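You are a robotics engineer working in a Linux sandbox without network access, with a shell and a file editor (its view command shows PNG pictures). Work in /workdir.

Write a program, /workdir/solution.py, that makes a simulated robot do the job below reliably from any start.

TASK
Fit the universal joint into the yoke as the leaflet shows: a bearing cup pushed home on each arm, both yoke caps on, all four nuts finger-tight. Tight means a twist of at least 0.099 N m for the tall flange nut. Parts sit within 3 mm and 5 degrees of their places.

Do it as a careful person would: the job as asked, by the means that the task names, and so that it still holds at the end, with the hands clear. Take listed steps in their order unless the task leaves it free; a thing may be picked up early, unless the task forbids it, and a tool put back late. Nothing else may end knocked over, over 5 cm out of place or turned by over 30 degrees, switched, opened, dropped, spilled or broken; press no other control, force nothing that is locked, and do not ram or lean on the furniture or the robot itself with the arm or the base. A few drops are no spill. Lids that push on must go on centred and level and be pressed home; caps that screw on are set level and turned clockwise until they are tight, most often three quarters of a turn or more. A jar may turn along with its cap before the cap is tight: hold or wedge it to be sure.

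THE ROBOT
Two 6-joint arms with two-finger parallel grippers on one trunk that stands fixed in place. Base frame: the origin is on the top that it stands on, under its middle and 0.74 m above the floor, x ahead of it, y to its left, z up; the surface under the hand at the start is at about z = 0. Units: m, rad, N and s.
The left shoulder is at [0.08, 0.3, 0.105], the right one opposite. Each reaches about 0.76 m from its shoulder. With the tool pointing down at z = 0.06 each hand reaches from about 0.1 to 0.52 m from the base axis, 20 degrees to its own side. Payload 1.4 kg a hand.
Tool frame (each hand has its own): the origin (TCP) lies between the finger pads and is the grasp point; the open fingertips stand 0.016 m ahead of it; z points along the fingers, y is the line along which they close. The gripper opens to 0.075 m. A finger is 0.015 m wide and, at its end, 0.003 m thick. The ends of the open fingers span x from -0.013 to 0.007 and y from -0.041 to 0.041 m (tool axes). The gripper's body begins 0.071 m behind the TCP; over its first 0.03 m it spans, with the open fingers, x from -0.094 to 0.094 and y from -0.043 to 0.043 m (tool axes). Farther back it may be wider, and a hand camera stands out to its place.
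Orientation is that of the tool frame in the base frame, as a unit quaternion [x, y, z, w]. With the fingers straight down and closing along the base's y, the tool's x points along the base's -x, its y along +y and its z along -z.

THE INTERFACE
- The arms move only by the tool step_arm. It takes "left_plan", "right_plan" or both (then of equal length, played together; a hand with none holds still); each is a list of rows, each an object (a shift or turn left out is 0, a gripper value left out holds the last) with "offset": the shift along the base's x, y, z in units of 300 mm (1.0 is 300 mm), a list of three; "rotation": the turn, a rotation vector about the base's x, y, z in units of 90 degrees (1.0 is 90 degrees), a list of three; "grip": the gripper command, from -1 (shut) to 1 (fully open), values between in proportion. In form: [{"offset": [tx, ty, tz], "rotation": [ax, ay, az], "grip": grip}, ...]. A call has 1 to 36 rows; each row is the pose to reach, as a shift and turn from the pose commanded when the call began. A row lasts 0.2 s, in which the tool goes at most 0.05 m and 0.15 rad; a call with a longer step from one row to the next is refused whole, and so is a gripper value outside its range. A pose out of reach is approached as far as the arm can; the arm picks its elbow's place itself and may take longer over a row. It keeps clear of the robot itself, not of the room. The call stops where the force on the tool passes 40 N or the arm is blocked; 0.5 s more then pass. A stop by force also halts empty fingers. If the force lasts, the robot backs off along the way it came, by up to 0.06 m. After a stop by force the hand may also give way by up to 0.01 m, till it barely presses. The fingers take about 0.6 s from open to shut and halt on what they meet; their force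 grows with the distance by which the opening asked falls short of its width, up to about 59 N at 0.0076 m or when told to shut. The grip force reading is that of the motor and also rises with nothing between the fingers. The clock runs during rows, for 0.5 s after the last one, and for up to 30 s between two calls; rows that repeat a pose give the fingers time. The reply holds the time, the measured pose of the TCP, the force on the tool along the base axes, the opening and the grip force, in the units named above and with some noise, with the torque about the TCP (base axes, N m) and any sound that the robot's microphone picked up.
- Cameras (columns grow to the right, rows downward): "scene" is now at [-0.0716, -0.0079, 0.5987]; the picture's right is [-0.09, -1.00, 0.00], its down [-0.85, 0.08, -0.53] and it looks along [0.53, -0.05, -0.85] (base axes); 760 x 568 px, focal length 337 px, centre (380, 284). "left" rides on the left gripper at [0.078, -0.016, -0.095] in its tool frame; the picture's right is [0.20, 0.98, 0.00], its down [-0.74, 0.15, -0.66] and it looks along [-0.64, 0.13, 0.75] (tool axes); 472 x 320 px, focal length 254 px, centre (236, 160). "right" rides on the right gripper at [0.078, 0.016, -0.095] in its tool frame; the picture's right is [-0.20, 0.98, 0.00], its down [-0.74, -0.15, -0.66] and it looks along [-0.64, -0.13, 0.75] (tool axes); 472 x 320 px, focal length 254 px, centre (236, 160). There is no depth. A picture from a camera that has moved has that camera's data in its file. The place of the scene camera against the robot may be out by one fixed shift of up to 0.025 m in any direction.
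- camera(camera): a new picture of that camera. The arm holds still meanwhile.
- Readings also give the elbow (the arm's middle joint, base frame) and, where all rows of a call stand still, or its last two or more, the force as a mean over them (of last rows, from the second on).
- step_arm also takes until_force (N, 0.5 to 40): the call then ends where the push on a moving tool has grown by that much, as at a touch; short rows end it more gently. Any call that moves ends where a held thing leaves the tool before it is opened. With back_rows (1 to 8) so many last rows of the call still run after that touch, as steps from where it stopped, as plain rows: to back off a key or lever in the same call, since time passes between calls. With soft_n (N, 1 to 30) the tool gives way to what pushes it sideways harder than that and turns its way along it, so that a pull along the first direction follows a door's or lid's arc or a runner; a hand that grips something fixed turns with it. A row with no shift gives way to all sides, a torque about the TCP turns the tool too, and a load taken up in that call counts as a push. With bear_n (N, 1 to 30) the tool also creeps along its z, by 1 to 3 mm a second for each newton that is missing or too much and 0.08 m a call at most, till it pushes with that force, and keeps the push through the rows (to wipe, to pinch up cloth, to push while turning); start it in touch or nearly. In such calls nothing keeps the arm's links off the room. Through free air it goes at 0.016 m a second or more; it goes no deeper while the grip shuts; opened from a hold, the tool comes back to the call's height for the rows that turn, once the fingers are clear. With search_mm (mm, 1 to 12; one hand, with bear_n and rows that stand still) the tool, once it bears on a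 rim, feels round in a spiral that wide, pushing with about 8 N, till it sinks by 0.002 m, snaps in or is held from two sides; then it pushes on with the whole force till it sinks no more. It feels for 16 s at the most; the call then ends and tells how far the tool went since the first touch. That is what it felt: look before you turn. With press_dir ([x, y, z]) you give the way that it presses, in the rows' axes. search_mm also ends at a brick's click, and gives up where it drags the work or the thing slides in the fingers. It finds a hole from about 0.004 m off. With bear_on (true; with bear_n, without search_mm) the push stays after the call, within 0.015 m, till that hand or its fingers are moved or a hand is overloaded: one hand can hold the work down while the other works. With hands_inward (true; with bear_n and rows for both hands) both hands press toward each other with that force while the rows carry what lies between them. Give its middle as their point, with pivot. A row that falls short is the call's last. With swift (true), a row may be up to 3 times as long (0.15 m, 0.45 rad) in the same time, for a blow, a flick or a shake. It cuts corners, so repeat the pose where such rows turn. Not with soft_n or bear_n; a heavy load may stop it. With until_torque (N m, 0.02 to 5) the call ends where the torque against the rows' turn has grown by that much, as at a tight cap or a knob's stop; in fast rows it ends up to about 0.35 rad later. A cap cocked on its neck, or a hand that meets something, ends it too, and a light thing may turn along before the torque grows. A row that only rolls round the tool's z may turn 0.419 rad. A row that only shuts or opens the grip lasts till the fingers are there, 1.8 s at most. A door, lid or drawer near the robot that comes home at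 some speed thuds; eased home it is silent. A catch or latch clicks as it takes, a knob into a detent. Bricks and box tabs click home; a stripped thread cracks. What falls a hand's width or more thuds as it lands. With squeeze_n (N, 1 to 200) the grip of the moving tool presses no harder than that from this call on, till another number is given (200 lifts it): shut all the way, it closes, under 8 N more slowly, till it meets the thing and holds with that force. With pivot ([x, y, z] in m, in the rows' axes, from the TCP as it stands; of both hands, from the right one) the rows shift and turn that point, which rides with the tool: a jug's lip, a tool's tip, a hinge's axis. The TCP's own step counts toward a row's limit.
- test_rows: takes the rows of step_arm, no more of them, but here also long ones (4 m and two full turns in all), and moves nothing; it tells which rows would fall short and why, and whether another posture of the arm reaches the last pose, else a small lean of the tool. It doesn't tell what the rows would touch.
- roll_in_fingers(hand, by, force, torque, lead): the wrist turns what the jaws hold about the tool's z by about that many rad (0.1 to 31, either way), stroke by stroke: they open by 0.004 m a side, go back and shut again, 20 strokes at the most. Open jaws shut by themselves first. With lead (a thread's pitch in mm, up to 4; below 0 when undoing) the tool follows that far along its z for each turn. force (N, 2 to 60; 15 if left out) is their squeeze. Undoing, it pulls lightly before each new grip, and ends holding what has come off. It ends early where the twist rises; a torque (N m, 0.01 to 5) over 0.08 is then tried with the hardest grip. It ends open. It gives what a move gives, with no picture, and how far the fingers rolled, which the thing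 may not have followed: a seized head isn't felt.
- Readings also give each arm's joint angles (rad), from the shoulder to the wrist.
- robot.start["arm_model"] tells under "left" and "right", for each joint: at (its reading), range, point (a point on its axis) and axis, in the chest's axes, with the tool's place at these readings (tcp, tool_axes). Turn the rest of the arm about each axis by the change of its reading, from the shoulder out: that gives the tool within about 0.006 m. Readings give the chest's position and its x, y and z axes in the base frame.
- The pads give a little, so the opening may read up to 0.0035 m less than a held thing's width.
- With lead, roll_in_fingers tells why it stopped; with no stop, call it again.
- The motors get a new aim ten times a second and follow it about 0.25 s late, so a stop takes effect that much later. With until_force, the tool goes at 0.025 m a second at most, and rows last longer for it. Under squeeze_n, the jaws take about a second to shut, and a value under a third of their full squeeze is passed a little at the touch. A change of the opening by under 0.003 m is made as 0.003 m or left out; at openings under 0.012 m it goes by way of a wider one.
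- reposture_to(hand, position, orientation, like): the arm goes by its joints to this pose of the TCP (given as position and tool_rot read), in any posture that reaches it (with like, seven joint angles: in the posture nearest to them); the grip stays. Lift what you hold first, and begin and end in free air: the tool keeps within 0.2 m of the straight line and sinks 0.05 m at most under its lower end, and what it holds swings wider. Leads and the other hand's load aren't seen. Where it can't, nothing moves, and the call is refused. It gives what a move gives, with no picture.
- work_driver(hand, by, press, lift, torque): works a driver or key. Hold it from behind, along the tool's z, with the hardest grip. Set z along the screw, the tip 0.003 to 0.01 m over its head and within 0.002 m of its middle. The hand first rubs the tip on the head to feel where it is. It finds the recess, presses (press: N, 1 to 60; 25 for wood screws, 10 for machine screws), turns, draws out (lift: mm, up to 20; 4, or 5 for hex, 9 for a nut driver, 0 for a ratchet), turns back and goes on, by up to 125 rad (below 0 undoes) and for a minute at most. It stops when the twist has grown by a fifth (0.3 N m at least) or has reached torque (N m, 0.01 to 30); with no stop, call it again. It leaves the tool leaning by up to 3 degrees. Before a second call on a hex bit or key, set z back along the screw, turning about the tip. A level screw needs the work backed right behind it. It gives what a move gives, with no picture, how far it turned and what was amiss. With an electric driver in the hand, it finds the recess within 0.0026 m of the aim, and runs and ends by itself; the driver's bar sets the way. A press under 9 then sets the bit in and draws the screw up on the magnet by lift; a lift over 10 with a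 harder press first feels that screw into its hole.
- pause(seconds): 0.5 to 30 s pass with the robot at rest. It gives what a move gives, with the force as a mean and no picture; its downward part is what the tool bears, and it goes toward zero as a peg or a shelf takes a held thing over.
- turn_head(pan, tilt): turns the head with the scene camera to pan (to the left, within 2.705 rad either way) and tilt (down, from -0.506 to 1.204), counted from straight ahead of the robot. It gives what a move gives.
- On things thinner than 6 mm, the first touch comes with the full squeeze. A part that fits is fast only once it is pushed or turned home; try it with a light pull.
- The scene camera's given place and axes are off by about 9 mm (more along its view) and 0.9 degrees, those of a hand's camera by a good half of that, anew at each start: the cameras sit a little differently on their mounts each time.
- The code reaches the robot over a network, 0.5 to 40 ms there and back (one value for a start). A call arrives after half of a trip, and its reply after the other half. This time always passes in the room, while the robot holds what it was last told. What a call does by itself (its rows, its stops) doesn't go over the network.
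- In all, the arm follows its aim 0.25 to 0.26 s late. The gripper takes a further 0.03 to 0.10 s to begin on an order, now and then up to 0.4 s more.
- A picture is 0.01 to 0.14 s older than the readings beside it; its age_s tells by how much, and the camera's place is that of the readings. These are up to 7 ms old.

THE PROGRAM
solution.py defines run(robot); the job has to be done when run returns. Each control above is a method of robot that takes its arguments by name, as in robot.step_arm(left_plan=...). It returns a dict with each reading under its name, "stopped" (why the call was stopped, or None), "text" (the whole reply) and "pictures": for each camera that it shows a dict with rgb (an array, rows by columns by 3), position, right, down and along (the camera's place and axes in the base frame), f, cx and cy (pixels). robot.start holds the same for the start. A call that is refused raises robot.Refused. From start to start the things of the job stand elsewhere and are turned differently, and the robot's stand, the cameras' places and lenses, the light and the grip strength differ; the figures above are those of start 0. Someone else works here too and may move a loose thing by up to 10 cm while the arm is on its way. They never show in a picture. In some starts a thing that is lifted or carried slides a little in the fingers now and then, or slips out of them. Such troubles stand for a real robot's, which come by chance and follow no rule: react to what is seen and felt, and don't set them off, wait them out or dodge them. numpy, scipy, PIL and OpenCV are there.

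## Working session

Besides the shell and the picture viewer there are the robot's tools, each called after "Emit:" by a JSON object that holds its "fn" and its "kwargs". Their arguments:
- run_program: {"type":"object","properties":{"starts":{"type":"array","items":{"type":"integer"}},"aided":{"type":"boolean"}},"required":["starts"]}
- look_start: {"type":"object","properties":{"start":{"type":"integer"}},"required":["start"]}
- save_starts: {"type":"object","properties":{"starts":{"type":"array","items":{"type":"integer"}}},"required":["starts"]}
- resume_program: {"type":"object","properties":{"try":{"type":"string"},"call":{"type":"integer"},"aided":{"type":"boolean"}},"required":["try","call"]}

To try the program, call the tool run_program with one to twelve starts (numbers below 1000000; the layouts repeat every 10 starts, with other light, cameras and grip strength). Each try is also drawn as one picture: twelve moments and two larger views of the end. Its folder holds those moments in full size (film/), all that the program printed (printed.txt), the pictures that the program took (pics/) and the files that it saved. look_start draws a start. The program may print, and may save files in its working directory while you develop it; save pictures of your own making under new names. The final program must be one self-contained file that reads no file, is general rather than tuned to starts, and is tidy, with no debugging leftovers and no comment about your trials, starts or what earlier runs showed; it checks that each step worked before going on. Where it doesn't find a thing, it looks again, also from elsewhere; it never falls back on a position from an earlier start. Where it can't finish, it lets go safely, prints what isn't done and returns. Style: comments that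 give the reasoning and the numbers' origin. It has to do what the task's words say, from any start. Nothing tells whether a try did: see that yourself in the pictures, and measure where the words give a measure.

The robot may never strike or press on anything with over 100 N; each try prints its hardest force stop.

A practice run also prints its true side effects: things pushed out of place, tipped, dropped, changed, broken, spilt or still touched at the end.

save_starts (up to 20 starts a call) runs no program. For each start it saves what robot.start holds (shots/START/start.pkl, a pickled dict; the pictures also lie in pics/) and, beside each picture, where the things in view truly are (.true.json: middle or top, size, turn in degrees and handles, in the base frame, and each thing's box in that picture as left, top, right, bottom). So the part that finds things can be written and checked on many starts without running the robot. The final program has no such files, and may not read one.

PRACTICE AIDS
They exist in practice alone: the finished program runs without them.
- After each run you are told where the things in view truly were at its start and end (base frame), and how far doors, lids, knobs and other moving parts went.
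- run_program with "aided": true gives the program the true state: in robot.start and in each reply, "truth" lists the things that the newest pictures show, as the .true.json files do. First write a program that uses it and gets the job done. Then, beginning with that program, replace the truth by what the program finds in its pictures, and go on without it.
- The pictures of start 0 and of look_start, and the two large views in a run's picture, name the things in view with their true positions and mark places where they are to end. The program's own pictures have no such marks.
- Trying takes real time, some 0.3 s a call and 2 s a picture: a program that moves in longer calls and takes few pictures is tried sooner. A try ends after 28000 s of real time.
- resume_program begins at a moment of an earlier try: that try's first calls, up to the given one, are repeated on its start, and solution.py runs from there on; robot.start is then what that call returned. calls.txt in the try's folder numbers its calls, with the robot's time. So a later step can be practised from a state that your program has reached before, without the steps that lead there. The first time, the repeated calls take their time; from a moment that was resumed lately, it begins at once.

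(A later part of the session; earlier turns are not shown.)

```bash
cd /workdir && cat src/geo.py src/parts.py src/arm.py
```

```text
import copy
import itertools
import math

import cv2
import numpy as np
from scipy import ndimage
from scipy.optimize import least_squares
from scipy.sparse.csgraph import dijkstra
from scipy.spatial import ConvexHull
from scipy.spatial.transform import Rotation

MM = 0.001
DEG = math.pi / 180
EX, EY, EZ = np.eye(3)


# ---------------------------------------------------------------- poses (4 x 4)

def turn(vector):
    return Rotation.from_rotvec(np.array(vector, float)).as_matrix()


def turn_vector(matrix):
    return Rotation.from_matrix(matrix).as_rotvec()


def pose(place=(0, 0, 0), axes=None):
    T = np.eye(4)
    T[:3, 3] = place
    if axes is not None:
        T[:3, :3] = axes
    return T


def spin(vector):
    return pose(axes=turn(vector))


def lying_at(place, yaw):
    return pose(place, turn(yaw * EZ))


def inverse(T):
    return pose(-T[:3, :3].T @ T[:3, 3], T[:3, :3].T)


def carry(T, points):
    return np.asarray(points, float) @ T[:3, :3].T + T[:3, 3]


def carry_each(poses, points):
    return np.asarray(points, float) @ poses[..., :3, :3].swapaxes(-1, -2) + poses[..., None, :3, 3]


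def gap(A, B):
    """Shift and turn (six numbers, outer axes) that take pose A to pose B."""
    return np.r_[B[:3, 3] - A[:3, 3], turn_vector(B[:3, :3] @ A[:3, :3].T)]


def nudged(T, step):
    """The pose whose gap from T is step."""
    return pose(T[:3, 3] + step[:3], turn(step[3:]) @ T[:3, :3])


def size(vector):
    return float(np.linalg.norm(vector))


def unit(vectors):
    vectors = np.asarray(vectors, float)
    return vectors / (np.linalg.norm(vectors, axis=-1, keepdims=True) + 1e-12)


def wrap(angle, period=2 * math.pi):
    return (angle + period / 2) % period - period / 2


def heading(vector):
    return math.atan2(vector[1], vector[0])


def circle(centre, axis, radius, count, arc=(0, 360)):
    """Points round an axis. Round a level axis the arc from 0 to 180 degrees is the lower half."""
    u = unit(np.cross(axis, EZ if abs(unit(axis)[2]) < 0.9 else EY))
    angles = (arc[0] + (np.arange(count)[:, None] + 0.5) / count * (arc[1] - arc[0])) * DEG
    return np.add(centre, radius * (np.cos(angles) * u + np.sin(angles) * np.cross(unit(axis), u)))


def grid(*axes):
    return np.array(list(itertools.product(*axes)), float)


def segment_distance(points, a, b):
    along = np.clip(((points - a) * (b - a)).sum(-1, keepdims=True) / (((b - a) ** 2).sum(-1, keepdims=True) + 1e-12), 0, 1)
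    return np.linalg.norm(points - a - along * (b - a), axis=-1)


def belief(shift_mm, turn_deg, axes=np.eye(3)):
    """How firmly a pose is known (inverse covariance), from its spreads along and about the axes."""
    spreads = np.r_[np.ones(3) * shift_mm * MM, np.ones(3) * turn_deg * DEG]
    both = np.kron(np.eye(2), axes)
    return both @ np.diag(spreads ** -2.0) @ both.T


# ---------------------------------------------------------------- shapes

class Shape:
    """A part as a camera sees it: edges to look for, convex pieces that hide things. Given in mm."""

    def __init__(self):
        self.points, self.tangents = np.zeros((0, 3)), np.zeros((0, 3))
        self.weights, self.radii = np.zeros(0), np.zeros(0)
        self.pieces = []        # the corners and the face planes of each
        self.planes, self.first_plane, self.corners = np.zeros((0, 4)), [], np.zeros((0, 3))
        self.reach = 0.0
        self.spots, self.spot_colours = np.zeros((0, 3)), []

    def _edge(self, points, tangents, weight, radius=0.0):
        count = len(points)
        self.points = np.vstack([self.points, np.asarray(points) * MM])
        self.tangents = np.vstack([self.tangents, np.broadcast_to(unit(tangents), (count, 3))])
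        self.weights = np.r_[self.weights, np.full(count, weight)]
        self.radii = np.r_[self.radii, np.full(count, radius * MM)]

    def line(self, a, b, count, weight=1.0, radius=0.0):
        a, b = np.array(a, float), np.array(b, float)
        self._edge(a + np.outer((np.arange(count) + 0.7) / (count + 0.4), b - a), b - a, weight, radius)

    def ring(self, centre, axis, radius, count, weight=1.0, arc=(0, 360)):
        points = circle(centre, axis, radius, count, arc)
        self._edge(points, np.cross(axis, points - centre), weight)

    def flanks(self, a, b, radius, count, weight=1.0):
        """The two outlines of a cylinder; they move round it with the eye."""
        for side in (1, -1):
            self.line(a, b, count, weight, side * radius)

    def paint(self, colour, spots):
        """Points of the surface that have a telling colour."""
        self.spots = np.vstack([self.spots, np.array(spots, float) * MM])
        self.spot_colours += [colour] * len(spots)

    def solid(self, corners):
        corners = np.array(corners, float) * MM
        planes = np.unique(ConvexHull(corners).equations.round(7), axis=0)
        self.pieces.append((corners, planes))
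        self.first_plane.append(len(self.planes))
        self.planes, self.corners = np.vstack([self.planes, planes]), np.vstack([self.corners, corners])
        self.reach = np.linalg.norm(self.corners, axis=1).max()

    def block(self, xs, ys, zs):
        self.solid(grid(xs, ys, zs))

    def rod(self, a, b, radius, end_radius=None, sides=12):
        axis = np.subtract(b, a)
        self.solid(np.vstack([circle(a, axis, radius, sides), circle(b, axis, end_radius or radius, sides)]))

    def outline(self, eye):
        """Edge points as seen from the eye (in the part's frame)."""
        to_eye = eye - self.points
        to_eye -= self.tangents * (to_eye * self.tangents).sum(1, keepdims=True)
        sine = np.clip(np.abs(self.radii) / (np.linalg.norm(to_eye, axis=1) + 1e-9), 0, 1)[:, None]
        to_eye, radii = unit(to_eye), self.radii[:, None]
        return self.points + radii * np.sqrt(1 - sine ** 2) * np.cross(self.tangents, to_eye) + np.abs(radii) * sine * to_eye

    def hides(self, eye, points, margin):
        """Which points are behind or in a piece, grown by the margin, as seen from the eye."""
        if not len(points):
            return np.zeros(0, bool)
        depth = (points @ self.planes[:, :3].T + self.planes[:, 3] - margin).astype(np.float32)
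        slope = ((eye - points) @ self.planes[:, :3].T).astype(np.float32)
        with np.errstate(divide="ignore", invalid="ignore"):
            crossing = -depth / slope
        enter = np.maximum.reduceat(np.where(slope < 0, crossing, 0), self.first_plane, axis=1)
        leave = np.minimum.reduceat(np.where(slope >= 0, crossing, 1), self.first_plane, axis=1)
        return (np.maximum(enter, 0) < np.minimum(leave, 1)).any(1)

    def distance(self, points):
        """A lower bound of each point's distance from the part, below 0 inside it."""
        points = np.ascontiguousarray(points.T, np.float32)
        nearest = np.full(points.shape[1], np.inf, np.float32)
        for corners, planes in self.pieces:
            low, high = (limit.astype(np.float32)[:, None] for limit in (corners.min(0), corners.max(0)))
            distance = np.sqrt((np.maximum(np.maximum(low - points, points - high), 0) ** 2).sum(0))
            close = np.flatnonzero(distance <= np.maximum(nearest, 0))       # only there do the faces matter
            faces = (planes[:, :3].astype(np.float32) @ points[:, close] + planes[:, 3:].astype(np.float32)).max(0)
            distance[close] = np.where(distance[close] > 0, np.maximum(distance[close], faces), faces)
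            nearest = np.minimum(nearest, distance)
        return nearest


# The measures below (mm) are those of the kit and of the gripper, taken from close pictures.
# The yoke's frame: origin on the bench under its middle, x from saddle to saddle, z up.
AXIS_HEIGHT = 66        # top of the saddles, and the height of the seated spider's arms
STUD_X, STUD_Y, STUD_TOP = 33, 23, 97
PLATE_TOP, BOARD_TOP = 10, 8
ARM_END = 38.5          # half the spider's span
CUP_HALF, CUP_RADIUS, CUP_SEAL = 8.5, 13.5, 3.2
CAP_HEIGHT, NUT_HEIGHT = 19, 13


def yoke_shape():
    s, top = Shape(), AXIS_HEIGHT
    s.block((-70, 70), (-52, 52), (0, PLATE_TOP))
    s.rod((0, 0, PLATE_TOP), (0, 0, 32), 24)
    s.block((-40.5, 40.5), (-32.5, 32.5), (32, 42))
    s.rod((0, 0, top - 15.7), (0, 0, top - 12.5), 22.6, sides=24)
    s.ring((0, 0, top - 12.5), EZ, 22.6, 48)
    s.ring((0, 0, top - 15.7), EZ, 22.6, 48)
    s.paint("yellow", np.vstack([circle((0, 0, top - 12.5), EZ, r, 12) for r in (8, 18)]))
    s.paint("blue", np.vstack([grid((-64, -48, 48, 64), (-20, 0, 20), [PLATE_TOP]),
                               grid((-36, -12, 12, 36), (-45, 45), [PLATE_TOP])]))
    for a in (1, -1):
        s.line((-69.7, a * 51.8, 8.6), (69.7, a * 51.8, 8.6), 24)
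        s.line((a * 69.7, -51.8, 8.6), (a * 69.7, 51.8, 8.6), 18)
        s.line((-40, a * 32.7, 34), (40, a * 32.7, 34), 14, 0.4)
        s.line((a * 40.7, -32, 34), (a * 40.7, 32, 34), 12, 0.4)
        s.block((a * 25, a * 41), (-32.8, 32.8), (42, top - 14))
        for x in (25, 41):
            s.ring((a * x, 0, top), EX, 14, 14, arc=(10, 170))
        for b in (1, -1):
            foot, head = (a * STUD_X, b * STUD_Y, top), (a * STUD_X, b * STUD_Y, STUD_TOP - 1)
            s.rod(foot, head, 4)
            s.flanks(foot, head, 4, 10)
            s.ring(foot, EZ, 4, 10)
            s.ring(head + EZ, EZ, 3, 10)
            s.paint("bright", np.linspace(foot, head, 5)[1:])
            pin = np.array([a * 14.55, b * 14.55, top - 12.5])
            s.rod(pin, pin + 9 * EZ, 2.6, sides=8)
            s.flanks(pin, pin + 5 * EZ, 2.6, 2, 0.5)
            s.rod((a * 56, b * 38, PLATE_TOP), (a * 56, b * 38, 15), 7.5, sides=8)
            s.ring((a * 56, b * 38, 11), EZ, 8.3, 14, 0.5)
            s.paint("bright", [(a * 56, b * 38, 15)])
            s.block((a * 25, a * 41), (b * 14, b * 32.8), (42, top))
            s.solid([(a * x, b * y, top - z) for x in (25, 41) for y, z in ((3, 14), (14, 14), (14, 4))])
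            s.paint("brown", grid((a * 27, a * 39), (b * 16.5, b * 30), [top]))
            for x in (25, 41):
                s.line((a * x, b * 14, top), (a * x, b * 32.8, top), 6)
                s.line((a * x, b * 32.8, 42), (a * x, b * 32.8, top), 7)
            for y in (14, 32.8):
                s.line((a * 25, b * y, top), (a * 41, b * y, top), 5)
    return s


def spider_shape():
    s = Shape()
    s.rod(-9.5 * EZ, 9.5 * EZ, 17, sides=16)
    for face in (EZ, -EZ):
        s.rod(9.5 * face, 12 * face, 17, 14.5, sides=16)
        s.ring(12 * face, EZ, 14.5, 28, 0.5)
        s.ring(9.5 * face, EZ, 17, 28)
        s.paint("dull", np.vstack([circle(12 * face, EZ, r, 8) for r in (5, 11)]))
    for arm in (EX, -EX, EY, -EY):
        s.rod(12 * arm, 24 * arm, 10)
        s.rod(24 * arm, (ARM_END - 1.6) * arm, 8)
        s.flanks(16 * arm, 24 * arm, 10, 3)
        s.flanks(24 * arm, (ARM_END - 1.6) * arm, 8, 5)
        s.ring(24 * arm, arm, 10, 16, 0.5)
        s.ring(24 * arm, arm, 8, 16)
        s.ring((ARM_END - 1.6) * arm, arm, 8, 14, 0.5)
        s.ring(ARM_END * arm, arm, 6.6, 14)
        s.paint("dull", circle(21 * arm, arm, 10, 8))
        s.paint("bright", np.vstack([circle(x * arm, arm, 8, 10) for x in (27, 33)]))
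    return s


def cup_shape():
    """The mouth, with its black seal and its red inside, faces +x."""
    s, end, chamfer, seal = Shape(), CUP_HALF * EX, (1 - CUP_HALF) * EX, (CUP_HALF - CUP_SEAL) * EX
    s.rod(-end, chamfer, 12.75, CUP_RADIUS, sides=20)
    s.rod(chamfer, seal, CUP_RADIUS, sides=20)
    s.rod(seal, end, 13, sides=20)
    s.flanks(chamfer, seal, CUP_RADIUS, 7)
    for centre, radius in ((-end, 12.75), (chamfer, CUP_RADIUS), (seal, CUP_RADIUS), (end, 13)):
        s.ring(centre, EX, radius, 36)
    s.paint("dark", np.vstack([circle((seal + end) / 2, EX, 13, 24), circle(end, EX, 11, 12)]))
    s.paint("red", circle(end, EX, 4.5, 10))
    s.paint("bright", np.vstack([circle(x * EX, EX, CUP_RADIUS, 12) for x in (-5, 2)]))
    return s


def cap_shape():
    """The origin lies in the middle of the block; the arch opens to -z."""
    s, h = Shape(), CAP_HEIGHT / 2
    s.block((-33, 33), (-8, 8), (14 - h, h))
    s.paint("dull", np.vstack([grid(np.linspace(-30, 30, 11), (-5, 5), [h]), grid((-29, -18, 18, 29), (-5, 5), [-h]),
                               grid((-29, -18, 18, 29), (-8, 8), (-5, 5))]))
    for a in (1, -1):
        s.block((a * 14, a * 33), (-8, 8), (-h, h))
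        s.solid([(a * x, y, z - h) for y in (-8, 8) for x, z in ((3, 14), (14, 14), (14, 4))])
        s.line((-33, a * 7.9, h), (33, a * 7.9, h), 24)
        s.ring((0, a * 7.9, -h), EY, 14, 16, arc=(190, 350))
        for z in (-h, h):
            s.line((a * 33, -8, z), (a * 33, 8, z), 6)
            s.ring((a * STUD_Y, 0, z), EZ, 4.35, 16)
        for b in (1, -1):
            s.line((a * 33, b * 7.9, -h), (a * 33, b * 7.9, h), 6)
            s.line((a * 14, b * 7.9, -h), (a * 33, b * 7.9, -h), 6)
    return s


def nut_shape():
    """The origin lies at half height; the flange is at -z and two flats face along y."""
    s, h = Shape(), NUT_HEIGHT / 2
    corners = [7.45 * np.array([math.cos(k * 60 * DEG), math.sin(k * 60 * DEG), 0]) for k in range(7)]
    s.rod(-h * EZ, (1 - h) * EZ, 8.2)
    s.solid([corner + z * EZ for corner in corners for z in (1 - h, h)])
    s.ring(h * EZ, EZ, 4, 20)
    s.ring(-h * EZ, EZ, 4, 20)
    s.ring((0.7 - h) * EZ, EZ, 8.2, 28)
    for a, b in zip(corners, corners[1:]):
        s.line(a + h * EZ, b + h * EZ, 4)
        s.line(a + (2 - h) * EZ, a + h * EZ, 4, 0.5)
        s.paint("grey", [(a + b) / 2 + z * EZ for z in (-1, 3)])
    for z in (-h, h):
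        s.paint("grey", circle(z * EZ, EZ, 5.4, 12))
        s.paint("dull", circle(z * EZ, EZ, 1.8, 8))
    return s


# A finger's sections from the tip back: z, front x, back x, inner face's y, outer face's y.
FINGER_SECTIONS = ((14.8, 5.9, -4.8, 0.1, 2.8), (4.8, 6.1, -14.3, 0.1, 4.6), (-5.2, 6, -23, 0.4, 6.3),
                   (-18.2, 6.5, -34.7, 1.2, 9.4), (-33.2, 6.5, -48.4, 2.2, 16), (-49.2, 6.4, -62.6, 3.1, 22.6))


def finger_shape(side):
    """One finger in the tool's frame, as it stands when the gripper is shut."""
    s = Shape()
    sections = [np.array([(front, side * inner, z), (front, side * outer, z), (back, side * inner, z),
                          (back, side * (0.4 * inner + 0.6 * outer), z)])
                for z, front, back, inner, outer in FINGER_SECTIONS]
    s.line(sections[0][0], sections[0][1], 2, 2)
    s.line(sections[0][0], sections[0][2], 4)
    for a, b in zip(sections, sections[1:]):
        s.solid(np.vstack([a, b]))
        s.line(a[1], b[1], 7)
        s.line(a[2], b[2], 7)
        s.paint("dull", [(a + b).mean(0) / 2 * [0, 1, 1] + 6.6 * EX])
    s.block((-94, 7), (side * 3, side * 25), (-72, -49))
    return s


def finger_skin():
    """Points on the finger at +y, close enough together that no stud fits between them.

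    It is taken as a plain wedge, a little fuller than it looks.
    """
    points = []
    for z in (16, 12, 7, 1, -5, -11, -17, -24, -32, -40, -48):
< truncated lines 351-394 >
...oints turn by these angles."""
    cross, angles = np.cross(np.eye(3), axes[:, None]), np.asarray(angles)[..., None, None]
    turns = np.eye(3) + np.sin(angles) * cross + (1 - np.cos(angles)) * (cross @ cross)
    moves = np.zeros(turns.shape[:-2] + (4, 4))
    moves[..., :3, :3], moves[..., 3, 3] = turns, 1
    moves[..., :3, 3] = points - (turns @ points[..., None])[..., 0]
    for k in range(1, len(axes)):
        moves[..., k, :, :] = moves[..., k - 1, :, :] @ moves[..., k, :, :]
    return moves


class Chain:
    """An arm's geometry, from the robot's own description. All methods take many postures at once.

    Angles count from the upright arm. That lies in one plane, and its last two axes meet in the wrist.
    """

    AXES = np.array([EZ, EY, EY, EY, EX, EZ])

    def __init__(self, model, chest):
        points, axes = np.array(model["point"])[MOVING] + chest, unit(np.array(model["axis"])[MOVING])
        moves = chained(points, axes, UPRIGHT - np.array(model["at"])[MOVING])
        self.signs = np.sign(((moves[:, :3, :3] @ axes[..., None])[..., 0] * self.AXES).sum(1))
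        self.limits = np.sort(self.angles(np.array(model["range"]).T), axis=0)
        self.limits[0, 2] = 0.35        # at 0.24 rad the arm is straight, and small moves take the elbow far
        self.base = points[0] * [1, 1, 0]
        self.points = (np.array([carry(*pair) for pair in zip(moves, points)]) - self.base) * [1, 0, 1]
        self.points[4:] = self.points[5, 0], 0, self.points[4, 2]
        self.tip = pose((carry(moves[5], np.add(model["tcp"], chest)) - self.base) * [1, 0, 1])

    def angles(self, readings):
        return (np.asarray(readings)[..., MOVING] - UPRIGHT) * self.signs

    def hinges(self, joints):
        """A point of each joint's axis, the axes, and the tool's pose."""
        moves = chained(self.points, self.AXES, joints)
        moves[..., :3, 3] += self.base
        turns = moves[..., :3, :3]
        return ((turns @ self.points[..., None])[..., 0] + moves[..., :3, 3], (turns @ self.AXES[..., None])[..., 0],
                moves[..., 5, :, :] @ self.tip)

    def tool(self, joints):
        return self.hinges(joints)[2]

    def planar(self):
        """Shoulder, upper arm, forearm and wrist link as complex numbers z + ix: a pitch multiplies them."""
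        flat = self.points[1:5, 2] + 1j * self.points[1:5, 0]
        return flat[0], np.diff(flat)

    def levers(self, joints):
        """The moment of a unit weight at the wrist about each joint."""
        outward = (self.planar()[1] * np.exp(1j * np.cumsum(joints[..., 1:4], axis=-1))).imag
        levers = np.zeros(joints.shape)
        levers[..., 1:4] = np.cumsum(outward[..., ::-1], axis=-1)[..., ::-1]
        return levers

    def solve(self, places):
        """Joints for these tool poses, with the elbow up; NaN where the arm is too short."""
        places = np.asarray(places)
        axes = places[..., :3, :3]
        wrist = places[..., :3, 3] + axes @ (self.points[5] - self.tip[:3, 3]) - self.base
        bearing = np.arctan2(wrist[..., 1], wrist[..., 0])
        cos, sin = np.cos(bearing), np.sin(bearing)
        normal = cos[..., None] * axes[..., 1, :] - sin[..., None] * axes[..., 0, :]    # the plane's, in tool axes
        pitch = np.arctan2(cos * axes[..., 0, 2] + sin * axes[..., 1, 2], axes[..., 2, 2])
        root, (upper, fore, last) = self.planar()
        span = wrist[..., 2] + 1j * np.hypot(wrist[..., 0], wrist[..., 1]) - root - last * np.exp(1j * pitch)
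        with np.errstate(invalid="ignore"):
            elbow = np.arccos((abs(span) ** 2 - abs(upper) ** 2 - abs(fore) ** 2) / (2 * abs(upper * fore)))
            elbow -= np.angle(fore / upper)
            shoulder = np.angle(span / (upper + fore * np.exp(1j * elbow)))
            return np.stack([bearing, shoulder, elbow, wrap(pitch - shoulder - elbow),
                             -np.arcsin(normal[..., 2]), np.arctan2(normal[..., 0], normal[..., 1])], -1)


class Link:
    """The robot, and its newest readings."""

    def __init__(self, robot):
        self.robot, self.now = robot, dict(robot.start)

    def do(self, control, **arguments):
        try:
            reply = getattr(self.robot, control)(**arguments)
        except self.robot.Refused as refusal:
            raise Trouble(f"{control} was refused: {refusal}") from None
        self.now.update(reply)
        return reply


class Hand:
    """One arm with its gripper and camera. Poses in and out are true ones, not the motors' readings."""

    def __init__(self, link, side):
        self.link, self.side = link, side
        self.chain = Chain(link.now["arm_model"][side], np.array(link.now["chest position"]))
        self.told_base = self.chain.base
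        self.errors = np.zeros(12)      # each joint's offset, and its sag for each metre of lever
        self.play = np.zeros(6)         # what the last sighting showed beyond that, in the joints
        self.calibrated = False
        self.bench_tint = None
        self.grip, self.aim = 1.0, self.motors
        self.home = self.motors         # where it waits; at the start it stands clear of everything
        picture = Picture(link.now["pictures"][side])
        self.told_mount = inverse(self.read) @ picture.told
        self.mount, self.mount_share = self.told_mount, 0.6
        self.find_fingers(picture)

    def reading(self, name):
        return self.link.now[f"{self.side}_{name}"]

    @property
    def width(self):
        return self.reading("grip_width")

    @property
    def read(self):
        return pose(self.reading("position") + self.chain.base - self.told_base,
                    Rotation.from_quat(self.reading("tool_rot")).as_matrix())

    @property
    def motors(self):
        """The tool's pose is read more finely than the joints, so the joints are reckoned from it."""
        rough, fine = self.chain.angles(self.reading("joint angles")), self.chain.solve(self.read)
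        return fine if np.abs(fine - rough).max() < 0.05 else rough

    def bend(self, joints, errors=None):
        errors = self.errors if errors is None else errors
        return errors[:6] + errors[6:12] * self.chain.levers(joints)

    def from_motors(self, motors):
        return motors + self.bend(motors) + self.play

    def to_motors(self, joints):
        return joints - self.play - self.bend(joints - self.errors[:6])

    @property
    def joints(self):
        return self.from_motors(self.motors)

    @property
    def place(self):
        return self.chain.tool(self.joints)

    def margin(self, joints):
        """How far the motors stay from their limits; far below 0 where there is no posture."""
        with np.errstate(invalid="ignore"):
            motors = self.to_motors(joints)
        room = np.minimum(motors - self.chain.limits[0], self.chain.limits[1] - motors).min(-1)
        return np.nan_to_num(room, nan=-9.0)

    # ---- seeing

    def fingers(self):
        return [(FINGERS[side], pose(side * self.width / 2 * EY)) for side in (1, -1)]

    def find_fingers(self, picture):
        """The fingers are in every picture: where they show tells how the camera truly sits."""
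        picture = picture.seen_from(self.told_mount)
        starts = [pose(self.told_mount[:3, 2] * depth * MM) for depth in range(-12, 13, 4)]
        for _, start in picture.search(self.fingers(), starts, 26, level=False)[:4]:
            match = picture.fit(self.fingers(), start, np.eye(4), belief(4, 0.3), reaches=(6, 4, 3, 2, 2))
            if match.share > self.mount_share:
                self.mount, self.mount_share = inverse(match.place) @ self.told_mount, match.share

    def look(self, mend_mount=False):
        picture = Picture(self.link.do("camera", camera=self.side)["pictures"][self.side], self.bench_tint)
        if mend_mount:
            self.find_fingers(picture)
        self.bench_tint = picture.bench_tint
        picture.motors, picture.tool = self.motors, self.place
        picture.camera = picture.tool @ self.mount
        picture.in_front = [(shape, inverse(self.mount) @ T) for shape, T in self.fingers()]
        return picture

    def calibrate(self, target, sightings, known=None):
        """Fit the joints' errors and the base's place to sightings of a known pose.

        Each sighting is (motors, that pose in the camera's frame). Gives how far each is then off.
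        A hand that is known already tells where the trunk stands.
        """
        motors, seen = (np.array(column) for column in zip(*sightings))
        self.chain.base = self.told_base + (known.chain.base - known.told_base if known else 0)
        # Offsets of a few degrees, sag of about one, a camera known to a millimetre, and the
        # scene camera's error, which all places on the bench have in common.
        spreads = np.r_[np.full(12, 3 * DEG), np.full(3, 0.7 * MM), np.full(3, 0.3 * DEG), np.full(2, 0.003 if known else 0.015)]

        def misses(scaled):
            x = scaled * spreads
            places = self.chain.tool(motors + self.bend(motors, x)) @ nudged(self.mount, x[12:18]) @ seen
            shifts = places[:, :3, 3] + np.r_[x[18:], 0] - target[:3, 3]
            turns = turn_vector(places[:, :3, :3] @ target[:3, :3].T)
            return np.r_[shifts.ravel() / (0.6 * MM), turns.ravel() / (0.3 * DEG), scaled]

        fitted = least_squares(misses, np.zeros(20), loss="soft_l1", f_scale=2)
        x = fitted.x * spreads
        self.errors, self.play, self.chain.base = x[:12], np.zeros(6), self.chain.base + np.r_[x[18:], 0]
        return np.linalg.norm(fitted.fun[:3 * len(motors)].reshape(-1, 3), axis=1) * 0.6 * MM

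    def correct(self, picture, true, seen):
        """A fixed thing at its true pose showed as if at another: the hand is off by the difference."""
        shift = true @ inverse(seen)
        picture.tool, picture.camera = shift @ picture.tool, shift @ picture.camera
        joints = self.chain.solve(picture.tool)
        if np.isfinite(joints).all():
            self.play = joints - picture.motors - self.bend(picture.motors)

    # ---- its own room

    def body(self, width):
        """The gripper, the wrist and the camera as balls in the tool's frame: x, y, z, radius."""
        camera, stalk = self.mount[:3, 3] - 0.009 * self.mount[:3, 2], np.array([-0.014, 0, -0.125])
        groups = [(grid((-82, -44, -4), (-31, 0, 31), [-70]) * MM, 14),
                  (grid((-62, -30, -2), np.array([-1, 1]) * (width / 2 / MM + 14), [-60]) * MM, 13),
                  (grid([-44], [0], (-100, -135, -170, -205)) * MM, 36),
                  (np.linspace(stalk, camera, 4)[1:3], 11), ([camera], 20)]
        return np.vstack([np.c_[points, np.full(len(points), radius * MM)] for points, radius in groups])

    def balls(self, joints, width=OPENING):
        """For each posture the centres of the hand's balls, then 4 of the forearm, then 4 of the upper arm; and radii."""
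        points, _, tools = self.chain.hinges(np.reshape(joints, (-1, 6)))
        body = self.body(width)
        links = [points[:, k] + share * (points[:, k + 1] - points[:, k]) for k in (2, 1) for share in (0.4, 0.6, 0.8, 1)]
        return np.concatenate([carry_each(tools, body[:, :3]), np.stack(links, 1)], 1), np.r_[body[:, 3], np.full(8, 0.045)]

    # ---- moving

    def aimed(self, pressing=True):
        return self.from_motors(self.aim) if pressing else self.joints

    def run(self, path, width=None, pressing=False, **options):
        """Send rows through these postures; gives why the move ended early, or None.

        Rows count from the arm's own aim, which lies a little off where it stands. In free air that
        lag is kept, so each move takes out the miss of the one before. While pressing it must not
        add up, so then the rows count from the posture that was last aimed at.
        """
        if width is not None:
            self.grip = float(np.clip(2 * width / OPENING - 1, -1, 1))
        stations = [self.aim if pressing else self.motors]
        for motors in self.to_motors(np.array(path)):       # a row may go 0.05 m and 0.15 rad at most
            step = gap(*self.chain.tool([stations[-1], motors]))
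            turning = max(size(step[3:]), abs(motors[5] - stations[-1][5]))
            count = 1 + int(max(size(step[:3]) / 0.044, turning / (0.4 if options.get("swift") else 0.14)))
            stations += list(np.linspace(stations[-1], motors, count + 1)[1:])
        for first in range(0, len(stations) - 1, 36):
            here, *places = self.chain.tool(stations[first:first + 37])
            rows = [{"offset": (step[:3] / 0.3).tolist(), "rotation": (step[3:] / (math.pi / 2)).tolist(),
                     "grip": self.grip} for step in (gap(here, there).round(7) for there in places)]
            reply = self.link.do("step_arm", **{self.side + "_plan": rows}, **options)
            ending = reply["stopped"] or ("out of reach" if "out of reach" in reply["text"] else None)
            if ending:
                self.aim = self.motors
                return ending
        self.aim = stations[-1]
        return None

    def glide(self, *places, pace=0.012, rest=2, pressing=False, **options):
        """Go on straight lines through the poses, so far in a row, and rest for some rows."""
        poses, last = [], self.chain.tool(self.aimed(pressing))
        for place in places:
            step = gap(last, place)
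            count = max(1, math.ceil(size(step[:3]) / pace), math.ceil(size(step[3:]) / 0.135))
            poses += [nudged(last, step * (k + 1) / count) for k in range(count)]
            last = place
        path = self.chain.solve(poses)
        if self.margin(path).min() < -0.02:
            raise Trouble("a straight move is out of reach")
        return self.run(list(path) + [path[-1]] * rest, pressing=pressing, **options)

    def open_to(self, width, **options):
        return self.run([self.aimed()], width, pressing=True, **options)

    def press(self, place, force, sway=np.zeros((2, 3)), pressing=True):
        """Go to a pose and press with the fingertips: aim beyond it by what each joint's spring needs for its share.

        On the way the hand goes round an ellipse with the two half-axes of sway, which swells and dies away.
        """
        joints = self.chain.solve(place)
        if self.margin(joints) < -0.02:
            return "out of reach"
        points, axes, _ = self.chain.hinges(joints)
        aim = joints + np.cross(axes, carry(place, FINGER_SKIN[0] * EZ) - points) @ force / SPRINGS
        shares = np.linspace(0, 1, 21 if sway.any() else 6)[1:, None]
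        offsets = np.c_[np.sin(5 * math.pi * shares), np.cos(5 * math.pi * shares)] @ sway * np.clip(5 * (1 - shares), 0, 1)
        swaying = np.nan_to_num(self.chain.solve([pose(offset) @ place for offset in offsets]) - joints)
        start = self.aimed(pressing)
        return self.run(list(start + np.minimum(1.3 * shares, 1) * (aim - start) + swaying) + [aim], pressing=pressing)
```

```bash
cd /workdir && sed -n 155,183p src/parts.py; sed -n 1,22p src/arm.py; cat src/kinds.py src/vision.py
```

```text
    """Points on the finger at +y, close enough together that no stud fits between them.

    It is taken as a plain wedge, a little fuller than it looks.
    """
    points = []
    for z in (16, 12, 7, 1, -5, -11, -17, -24, -32, -40, -48):
        back, outer = np.interp(z, (-48, 12.5, 16), (-62, -7, -7)), np.interp(z, (-48, 16), (22, 2.6))
        points += list(np.linspace((7, outer, z), (back, outer, z), 2 + int((7 - back) / 7)))
        points += [(7, 0, z), (back, 0, z)]
    return np.array(points) * MM


def cradle_shape():
    """The rails that a cup lies between on the parts board, in the cup's frame; as wide as the open fingers."""
    s = Shape()
    s.block((-13, 13), (-23, 23), (-22, -6.5))
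    return s


def leaflet_shape():
    """The leaflet on its stand, as a wedge. It faces -y; the origin is under its middle."""
    s = Shape()
    s.solid([(x, y, z) for x in (-210, 210) for y, z in ((-96, 0), (40, 265), (60, 265), (96, 0))])
    return s


CRADLE, LEAFLET, FINGER_SKIN = cradle_shape(), leaflet_shape(), finger_skin()
YOKE, SPIDER, CUP, CAP, NUT = yoke_shape(), spider_shape(), cup_shape(), cap_shape(), nut_shape()
FINGERS = {side: finger_shape(side) for side in (1, -1)}


# ---------------------------------------------------------------- arms

MOVING = [0, 1, 3, 4, 5, 6]     # the third of the seven joints listed is a dummy
UPRIGHT = np.array([0, 0, 0, 0, math.pi / 2, 0])    # the joints' readings with the arm straight up
LIMIT_BERTH = 0.05              # rad kept from a joint's end: the arm's aim lies about that far off
SPRINGS = np.array([350, 350, 350, 11, 13, 8.0])    # N m a joint gives per rad that it lags
OPENING = 0.075


class Trouble(Exception):
    """A step did not go as planned."""


class DeadEnd(Exception):
    """Trying again would not help."""


def chained(points, axes, angles):
    """How each link of a chain moves when its joints turn by these angles."""
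    cross, angles = np.cross(np.eye(3), axes[:, None]), np.asarray(angles)[..., None, None]


# ---------------------------------------------------------------- how the parts lie and are held

def hanging(yaw, pitch=0.0):
    """Axes of a tool that points down, its camera looking toward yaw; pitch leans the fingers that way."""
    return turn(yaw * EZ) @ turn(-pitch * EY) @ np.diag([-1.0, 1, -1])


def finger_points(width):
    one = FINGER_SKIN + width / 2 * EY
    return np.vstack([one, one * [1, -1, 1]])


class Grasps:
    """Poses of the tool in a part's frame, the part's width between the pads, and what speaks against each."""

    def __init__(self, entries):
        self.poses, self.widths, self.costs = (np.array(column, float) for column in zip(*entries))

    def tilted(self, angle):
        """The same with the part turned about the line between the pads."""
        return Grasps(zip([spin(angle * T[:3, 1]) @ T for T in self.poses], self.widths, self.costs))


def pinches(yaw, contacts, pitches=range(0, 360, 10), spots=((0, 12), (3.5, 12.6), (-3.5, 12.6))):
    """Tool poses that put a spot of the pads, 3 to 4 mm inside their edge, on a point of the part."""
    return [pose(np.array(contact) * MM - axes @ (x, 0, z) * MM, axes) for contact in contacts for x, z in spots
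            for axes in (hanging(yaw * DEG, pitch * DEG) for pitch in pitches)]


def cup_grasps():
    """The pads touch a cup along a line, which has to be long enough even where the hand is a millimetre off.

    A cup that the camera sees end on shows poorly how it sits in the fingers.
    """
    line = np.outer(np.linspace(1 - CUP_HALF, CUP_HALF - CUP_SEAL, 65), EX) * MM       # a point each 0.2 mm
    for T in pinches(0, [(x, 0, 0) for x in (-6.3, -4.5, -2, 3)]):
        x, _, z = carry(inverse(T), line).T / MM
        covered = 0.2 * np.sum((np.abs(x) < 6) & (z < 14.8))
        if covered > 3.9:
            end_on = abs(T[0, :3] @ (-0.6, 0, 0.8)) > math.cos(22 * DEG)
            yield T, 2 * CUP_RADIUS * MM, 6 / covered - 0.4 + 0.8 * end_on


def cap_grasps():
    """Across the bridge or a leg; or end to end, which leaves the fingers only 4 mm a side to spare."""
    for T in pinches(0, [(0, 0, 6.3), (19, 0, 3), (-19, 0, 3)]):
        yield T, 16 * MM, 0.0
    for T in pinches(90, [(0, 0, 0)]):
        yield T, 66 * MM, 0.8


def nut_grasps():
    """By two flats, or less well by two corners; 1.5 mm above the middle the tips stay off the flange."""
    for yaw, width, cost in ((0, 13, 0.0), (90, 15, 1.0)):
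        for T in pinches(yaw, [(0, 0, 1.5)]):
            yield T, width * MM, cost + 0.3 * (1 + T[2, 2])


def spider_grasps():
    """Only a leaning pad's corner gets down to the hub between two arms. Held by an arm, it may droop."""
    for T in pinches(0, [(30, 0, 0)], spots=[(0, 11)]):
        yield T, 16 * MM, 2.0
    for pitch in (35, 40, 45):
        for T in pinches(45, [(-0.7, -0.7, 3)], [pitch], [(7, 15.8)]):
            yield T, 34 * MM, abs(pitch - 40) / 20


def pushes():
    """Poses of the shut fingers with their tips, and nothing else, against the plane x = 0 from behind."""
    skin = finger_points(0)
    for lean, azimuth, twist in grid((0, 20, 40, 55, 65, 80), range(0, 360, 30), range(0, 360, 30)) * DEG:
        axes = turn(azimuth * EX) @ hanging(0, math.pi / 2 - lean) @ turn(twist * EZ)
        points = skin @ axes.T
        foremost = points[:, 0] > points[:, 0].max() - 0.5 * MM
        if skin[foremost, 2].min() > 15 * MM:
            yield pose(-points[foremost].mean(0), axes), 0.0, 0.0


class Kind:
    """A kind of part. Each rest is (turn vector in degrees, height in mm, degrees of yaw after which it repeats).

    Put down leaning by one of the tilts, half of what would topple it, it still falls on the face meant.
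    """

    def __init__(self, name, shape, area, weight, symmetries, rests, tilts, grasps):
        self.name, self.shape, self.weight = name, shape, weight        # N, from its volume in steel
        self.area = area * MM * MM      # what it covers of the bench
        self.tilts = [0.0] + [sign * tilt * DEG for tilt in tilts for sign in (1, -1)]
        self.symmetries, self.grasps = np.array(symmetries), Grasps(grasps)
        self.rests = [(pose(height * MM * EZ, turn(np.array(vector) * DEG)), period * DEG) for vector, height, period in rests]

    def at_rest(self, place):
        """The rest on the bare bench that is nearest to a pose."""
        options = [(rest, place @ symmetry) for rest, _ in self.rests for symmetry in self.symmetries]
        rest, place = max(options, key=lambda option: option[0][2, :3] @ option[1][2, :3])
        return lying_at(place[:3, 3] * [1, 1, 0], turn_vector(place[:3, :3] @ rest[:3, :3].T)[2]) @ rest


def turns_about(axis, count):
    return [spin(2 * math.pi * k / count * axis) for k in range(count)]


SPIDERS = Kind("spider", SPIDER, 2800, 2.8, [a @ b for a in turns_about(EZ, 4) for b in turns_about(EX, 2)],
               [((0, 0, 0), 12, 90)], [], spider_grasps())
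CUPS = Kind("cup", CUP, 700, 0.5, turns_about(EX, 24),
            [((0, 0, 0), CUP_RADIUS, 360), ((0, -90, 0), CUP_HALF, 15), ((0, 90, 0), CUP_HALF, 15)], [17], cup_grasps())
CAPS = Kind("cap", CAP, 1700, 1.0, turns_about(EZ, 2),
            [((0, 0, 0), CAP_HEIGHT / 2, 180), ((180, 0, 0), CAP_HEIGHT / 2, 180), ((90, 0, 0), 8, 360)], [20], cap_grasps())
NUTS = Kind("nut", NUT, 280, 0.1, turns_about(EZ, 6),
            [((0, 0, 0), NUT_HEIGHT / 2, 60), ((180, 0, 0), NUT_HEIGHT / 2, 60), ((90, 0, 0), 7, 360)], [15, 28], nut_grasps())
KINDS, PUSHES = (SPIDERS, CAPS, CUPS, NUTS), Grasps(pushes())


# ---------------------------------------------------------------- pictures

# Tints as (log red/blue, log green/the other two), counted from the bench's green: that takes
# out each camera's colour cast, and being ratios they do not change in a shadow.
TINTS = {"green": (0, 0), "wood": (0.52, -0.13), "yellow": (1.53, 0.32), "blue": (-0.45, -0.13),
         "brown": (0.45, -0.23), "red": (1.45, -0.55), "grey": (0.12, -0.18)}
BALL = unit(np.delete(grid(*[(-1, 0, 1)] * 3), 13, axis=0))     # 26 points of a unit ball


class Match:
    """A shape's pose in a picture, the share of its edges that were found, and how firm the pose is."""

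    def __init__(self, place, share, count, firmness):
        self.place, self.share, self.count, self.firmness = place, share, count, firmness


class Picture:
    def __init__(self, shot, bench_tint=None):
        self.smooth = cv2.GaussianBlur(shot["rgb"].astype(np.float32), (0, 0), 0.6)
        self.f, self.centre = shot["f"], np.array([shot["cx"], shot["cy"]]) - 0.5
        self.extent = np.array(self.smooth.shape[1::-1])
        u, _, v = np.linalg.svd(np.array([shot["right"], shot["down"], shot["along"]]).T)
        self.told = pose(shot["position"], u @ v)
        self.camera = self.told
        self.in_front = []      # (shape, pose in the camera's frame) of the camera's own fingers
        logs = np.log(self.smooth + 4)
        tint = np.dstack([logs[..., 0] - logs[..., 2], logs[..., 1] - (logs[..., 0] + logs[..., 2]) / 2])
        self.light = self.smooth.mean(2)
        bench = (tint[..., 1] > 0.13) & (np.abs(tint[..., 0] + 0.05) < 0.3) & (self.light > 40)
        if bench.mean() > 0.1:
            bench_tint = (np.median(tint[bench], axis=0), float(np.median(self.light[bench])))
        self.bench_tint = bench_tint or (np.array([-0.05, 0.19]), 90.0)
        self.tint = (tint - self.bench_tint[0]).astype(np.float32)
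        self.light /= self.bench_tint[1]
        self._maps = {}

    def seen_from(self, camera):
        """The same picture, with nothing known to be in front, as if taken from another pose."""
        other = copy.copy(self)
        other.camera, other.in_front = camera, []
        return other

    def project(self, points):
        q = carry(inverse(self.camera), points)
        return q[..., :2] / np.maximum(q[..., 2:], 0.005) * self.f + self.centre

    def rays(self, pixels):
        flat = (np.asarray(pixels, float) - self.centre) / self.f
        return np.concatenate([flat, np.ones_like(flat[..., :1])], -1) @ self.camera[:3, :3].T

    def on_level(self, pixels, height):
        """Where the rays through these pixels meet a level plane."""
        rays = self.rays(pixels)
        return self.camera[:3, 3] + rays * (height - self.camera[2, 3]) / np.minimum(rays[..., 2:], -0.02)

    def inside(self, pixels, border=3):
        return ((pixels > border) & (pixels < self.extent - 1 - border)).all(-1)

    def visible(self, points, others=()):
        """Which points are in the picture and behind neither the fingers nor the other things."""
        seen = self.inside(self.project(points)) & (carry(inverse(self.camera), points)[:, 2] > 0.02)
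        for shape, place in self.fingers() + list(others):
            back, index = inverse(place), np.flatnonzero(seen)
            seen[index] = ~shape.hides(carry(back, self.camera[:3, 3]), carry(back, points[index]), 0.6 * MM)
        return seen

    def cover(self, solids=(), berth=0.0, balls=()):
        """Which pixels are covered by these (shape, pose), grown by the berth, or by these (centre, radius)."""
        mask, back = np.zeros(self.light.shape, np.uint8), inverse(self.camera)
        hulls = [carry(place, corners)[:, None] + berth * BALL for shape, place in solids for corners, _ in shape.pieces]
        for hull in hulls + [centre + radius * BALL for centre, radius in balls]:
            hull = hull.reshape(-1, 3)
            if carry(back, hull)[:, 2].max() > 0.02:
                cv2.fillConvexPoly(mask, cv2.convexHull(self.project(hull).round().astype(np.int32)), 1)
        return mask > 0

    def fingers(self):
        return [(shape, self.camera @ T) for shape, T in self.in_front]

    def trace(self, shape, place, others=()):
        """The visible edge points of a shape: weights, places, pixels and normals in the picture."""
        eye = carry(inverse(place), self.camera[:3, 3])
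        local = shape.outline(eye)
        index = np.flatnonzero(~shape.hides(eye, local, -0.3 * MM))
        index = index[self.visible(carry(place, local[index]), others)]
        points = carry(place, local[index])
        pixels = self.project(points)
        along = self.project(points + 1e-4 * shape.tangents[index] @ place[:3, :3].T) - pixels
        # Edges that fall on one line of the picture are to count once. Points lie about 2.5 mm apart.
        flat = (pixels * size(eye) / self.f / (2 * MM)).astype(np.float32)
        crowd = np.exp(-(flat[:, :1] - flat[:, 0]) ** 2 - (flat[:, 1:] - flat[:, 1]) ** 2).sum(1)
        return shape.weights[index] / np.maximum(crowd / 1.5, 1), points, pixels, unit(along[:, ::-1] * [1, -1])

    def nearest_edges(self, pixels, normals, reach):
        """For each point: how far along its normal a colour step lies (pixels), and how clear it is."""
        steps = np.arange(-reach - 1, reach + 1.01, 0.5)
        line = pixels[:, None] + steps[:, None] * normals[:, None]
        side = normals[:, None, ::-1] * [1, -1]
        colours = sum(cv2.remap(self.smooth, (line + k * side).astype(np.float32), None, cv2.INTER_CUBIC,
                                borderMode=cv2.BORDER_REPLICATE) for k in (-1, 0, 1)) / 3
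        slope = np.linalg.norm(colours[:, 2:] - colours[:, :-2], axis=2)
        middle, steps = slope[:, 1:-1], steps[2:-2]
        clear = middle / (middle + 6 + 0.08 * colours[:, 2:-2].mean(2))
        peak = (middle > slope[:, :-2]) & (middle >= slope[:, 2:])
        merit = peak * clear * np.exp(-0.5 * (steps / (0.6 * reach)) ** 2)
        rows, k = np.arange(len(pixels)), merit.argmax(1)
        a, b, c = slope[rows, k], slope[rows, k + 1], slope[rows, k + 2]
        found = merit[rows, k] > 0
        return found * (steps[k] + 0.25 * (a - c) / np.minimum(a - 2 * b + c, -1e-6)), found * clear[rows, k]

    def fit(self, pieces, start, expected, firmness, others=(), reaches=(4, 3, 2, 2)):
        """Move a rigid group of (shape, pose in the group) till its edges lie on the picture's.

        Beside the edges, the expected pose pulls with the given firmness.
        """
        place, seen, share, count = start, np.zeros((6, 6)), 0.0, 0
        for reach in reaches:
            placed = [(shape, place @ T) for shape, T in pieces]
            traces = [self.trace(*one, placed[:k] + placed[k + 1:] + list(others)) for k, one in enumerate(placed)]
            weights, points, pixels, normals = (np.concatenate(column) for column in zip(*traces))
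            if len(points) < 12:
                return Match(start, 0.0, 0, np.zeros((6, 6)))
            offsets, clear = self.nearest_edges(pixels, normals, reach)
            q = carry(inverse(self.camera), points)
            push = (np.c_[normals, -(normals * q[:, :2]).sum(1) / q[:, 2]] * self.f / q[:, 2:]) @ self.camera[:3, :3].T
            slopes = np.c_[push, np.cross(points - place[:3, 3], push)]
            step, pull = np.zeros(6), firmness @ gap(place, expected)
            for _ in range(5):
                left = offsets - slopes @ step
                trust = weights * clear ** 2 / (1 + (left / (0.2 * reach)) ** 2) / (0.25 * reach) ** 2
                seen = slopes.T @ (slopes * trust[:, None])
                step = np.linalg.solve(seen + firmness, slopes.T @ (trust * offsets) + pull)
            place, count = nudged(place, step), len(points)
            share = float(np.average((np.abs(left) < 0.8) & (clear > 0.2), weights=weights))
        return Match(place, share, count, seen)

    def shows_through(self, shape, place, others):
        """The share of the edges behind a part that show all the same: about 0.8 if it isn't there."""
        back, shown = inverse(place), [0.5] * 4
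        for k, other in enumerate(others):
            _, points, pixels, normals = self.trace(*other, others[:k] + others[k + 1:])
            behind = shape.hides(carry(back, self.camera[:3, 3]), carry(back, points), -MM)
            if behind.any():
                offsets, clear = self.nearest_edges(pixels[behind], normals[behind], 2)
                shown += list((np.abs(offsets) < 1) & (clear > 0.2))
        return float(np.mean(shown))

    def like(self, name, slack=1.0):
        """From 1 to 0: how near each pixel's tint is to a named one."""
        a, b = TINTS[name]
        spread = slack * (0.09 + 0.25 * abs(a)), slack * (0.055 + 0.2 * abs(b))
        return np.exp(-0.5 * (((self.tint[..., 0] - a) / spread[0]) ** 2 + ((self.tint[..., 1] - b) / spread[1]) ** 2))

    def map(self, name):
        """From 1 to below 0: how well each pixel suits a colour, or an edge in one of 8 directions."""
        if name not in self._maps:
            if name in range(8):
                gx, gy = (cv2.Sobel(self.smooth, cv2.CV_32F, *d) / 8 for d in ((1, 0), (0, 1)))
                xx, xy, yy = (gx * gx).sum(2), (gx * gy).sum(2), (gy * gy).sum(2)
                slope, angle = np.sqrt(xx + yy), 0.5 * np.arctan2(2 * xy, xx - yy)
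                clear = slope / (slope + 6 + 0.08 * self.smooth.mean(2))
                for k in range(8):      # 0.27 is the mean of the eighth power of a cosine
                    aligned = clear * (np.cos(angle - k * math.pi / 8) ** 8 - 0.27)
                    self._maps[k] = cv2.GaussianBlur(aligned.astype(np.float32), (0, 0), 0.8)
                return self._maps[name]
            if name == "ground":
                value = np.max([self.like(n) for n in ("green", "wood", "blue")], 0) * np.clip(self.light / 0.3, 0, 1)
            elif name == "dark":
                value = np.clip((0.65 - self.light) / 0.25, 0, 1) * self.like("grey", 2.2)
            elif name == "dull":
                value = np.maximum(np.clip((1.2 - self.light) / 0.35, 0, 1) * self.like("grey", 1.5), self.map("dark") + 0.5)
            elif name == "bright":
                value = np.clip((self.light - 0.7) / 0.5, 0, 1) * self.like("grey", 1.6) * (1 - self.like("green"))
            else:
                value = self.like(name)
            self._maps[name] = (value - 0.5).astype(np.float32)
        return self._maps[name]

    def template(self, pieces, place, others=(), alone=False):
        """What the picture should show of a group: (map, pixel, weight), the weights adding up to 1 or 2.

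        Alone: bench, board or plate should show all round it.
        """
        placed = [(shape, place @ T) for shape, T in pieces]
        edges, colours, rim = [], [], []
        for k, (shape, T) in enumerate(placed):
            rest = placed[:k] + placed[k + 1:] + list(others)
            weights, points, pixels, normals = self.trace(shape, T, rest)
            directions = np.round(np.arctan2(normals[:, 1], normals[:, 0]) / (math.pi / 8)).astype(int) % 8
            edges += zip(directions.tolist(), pixels, weights)
            eye = carry(inverse(T), self.camera[:3, 3])
            spots = carry(T, shape.spots)
            seen = ~shape.hides(eye, shape.spots + 0.3 * MM * unit(eye - shape.spots), -0.2 * MM) & self.visible(spots, rest)
            colours += [(name, pixel, 1.0) for name, pixel, ok in zip(shape.spot_colours, self.project(spots), seen) if ok]
            if alone and len(points):
                beside = np.vstack([pixels[::3] + way * 3 * normals[::3] for way in (1, -1)])
                far = self.camera[:3, 3] + unit(self.rays(beside)) * (size(eye) + 0.05)
                free = ~shape.hides(eye, carry(inverse(T), far), 2 * size(eye) / self.f) & self.visible(far, rest)
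                rim += [("ground", pixel, 1.0) for pixel in beside[free]]
        if len(edges) < 12:
            return []
        return [(name, pixel, share * weight / sum(entry[2] for entry in group))
                for group, share in ((edges, 1.0), (colours, 0.35), (rim, 0.3)) for name, pixel, weight in group]

    def slide(self, template, radius):
        """The best score of a template within so many pixels of where it is, and the shift to there."""
        span = 2 * radius + 1
        scores, padded = np.zeros((span, span), np.float32), {}
        for name, pixel, weight in template:
            if name not in padded:
                padded[name] = np.pad(self.map(name), radius)
            x, y = int(pixel[0] + 0.5), int(pixel[1] + 0.5)
            scores += np.float32(weight) * padded[name][y:y + span, x:x + span]
        y, x = np.unravel_index(scores.argmax(), scores.shape)
        return float(scores[y, x]), np.array([x - radius, y - radius])

    def search(self, pieces, places, radius, others=(), alone=False, level=True):
        """Slide a group about each of the places; (score, pose), best first.

        Level: it keeps its height, else its distance from the camera.
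        """
        results = []
        for place in places:
            template = self.template(pieces, place, others, alone)
            if template:
                score, shift = self.slide(template, radius)
                middle = np.mean([pixel for _, pixel, _ in template], axis=0)
                if level:
                    moved = np.diff(self.on_level([middle, middle + shift], place[2, 3]), axis=0)[0]
                else:
                    moved = np.diff(self.rays([middle, middle + shift]), axis=0)[0] * carry(inverse(self.camera), place[:3, 3])[2]
                results.append((score, pose(moved) @ place))
        return sorted(results, key=lambda result: -result[0])


def single(shape):
    return [(shape, np.eye(4))]
```

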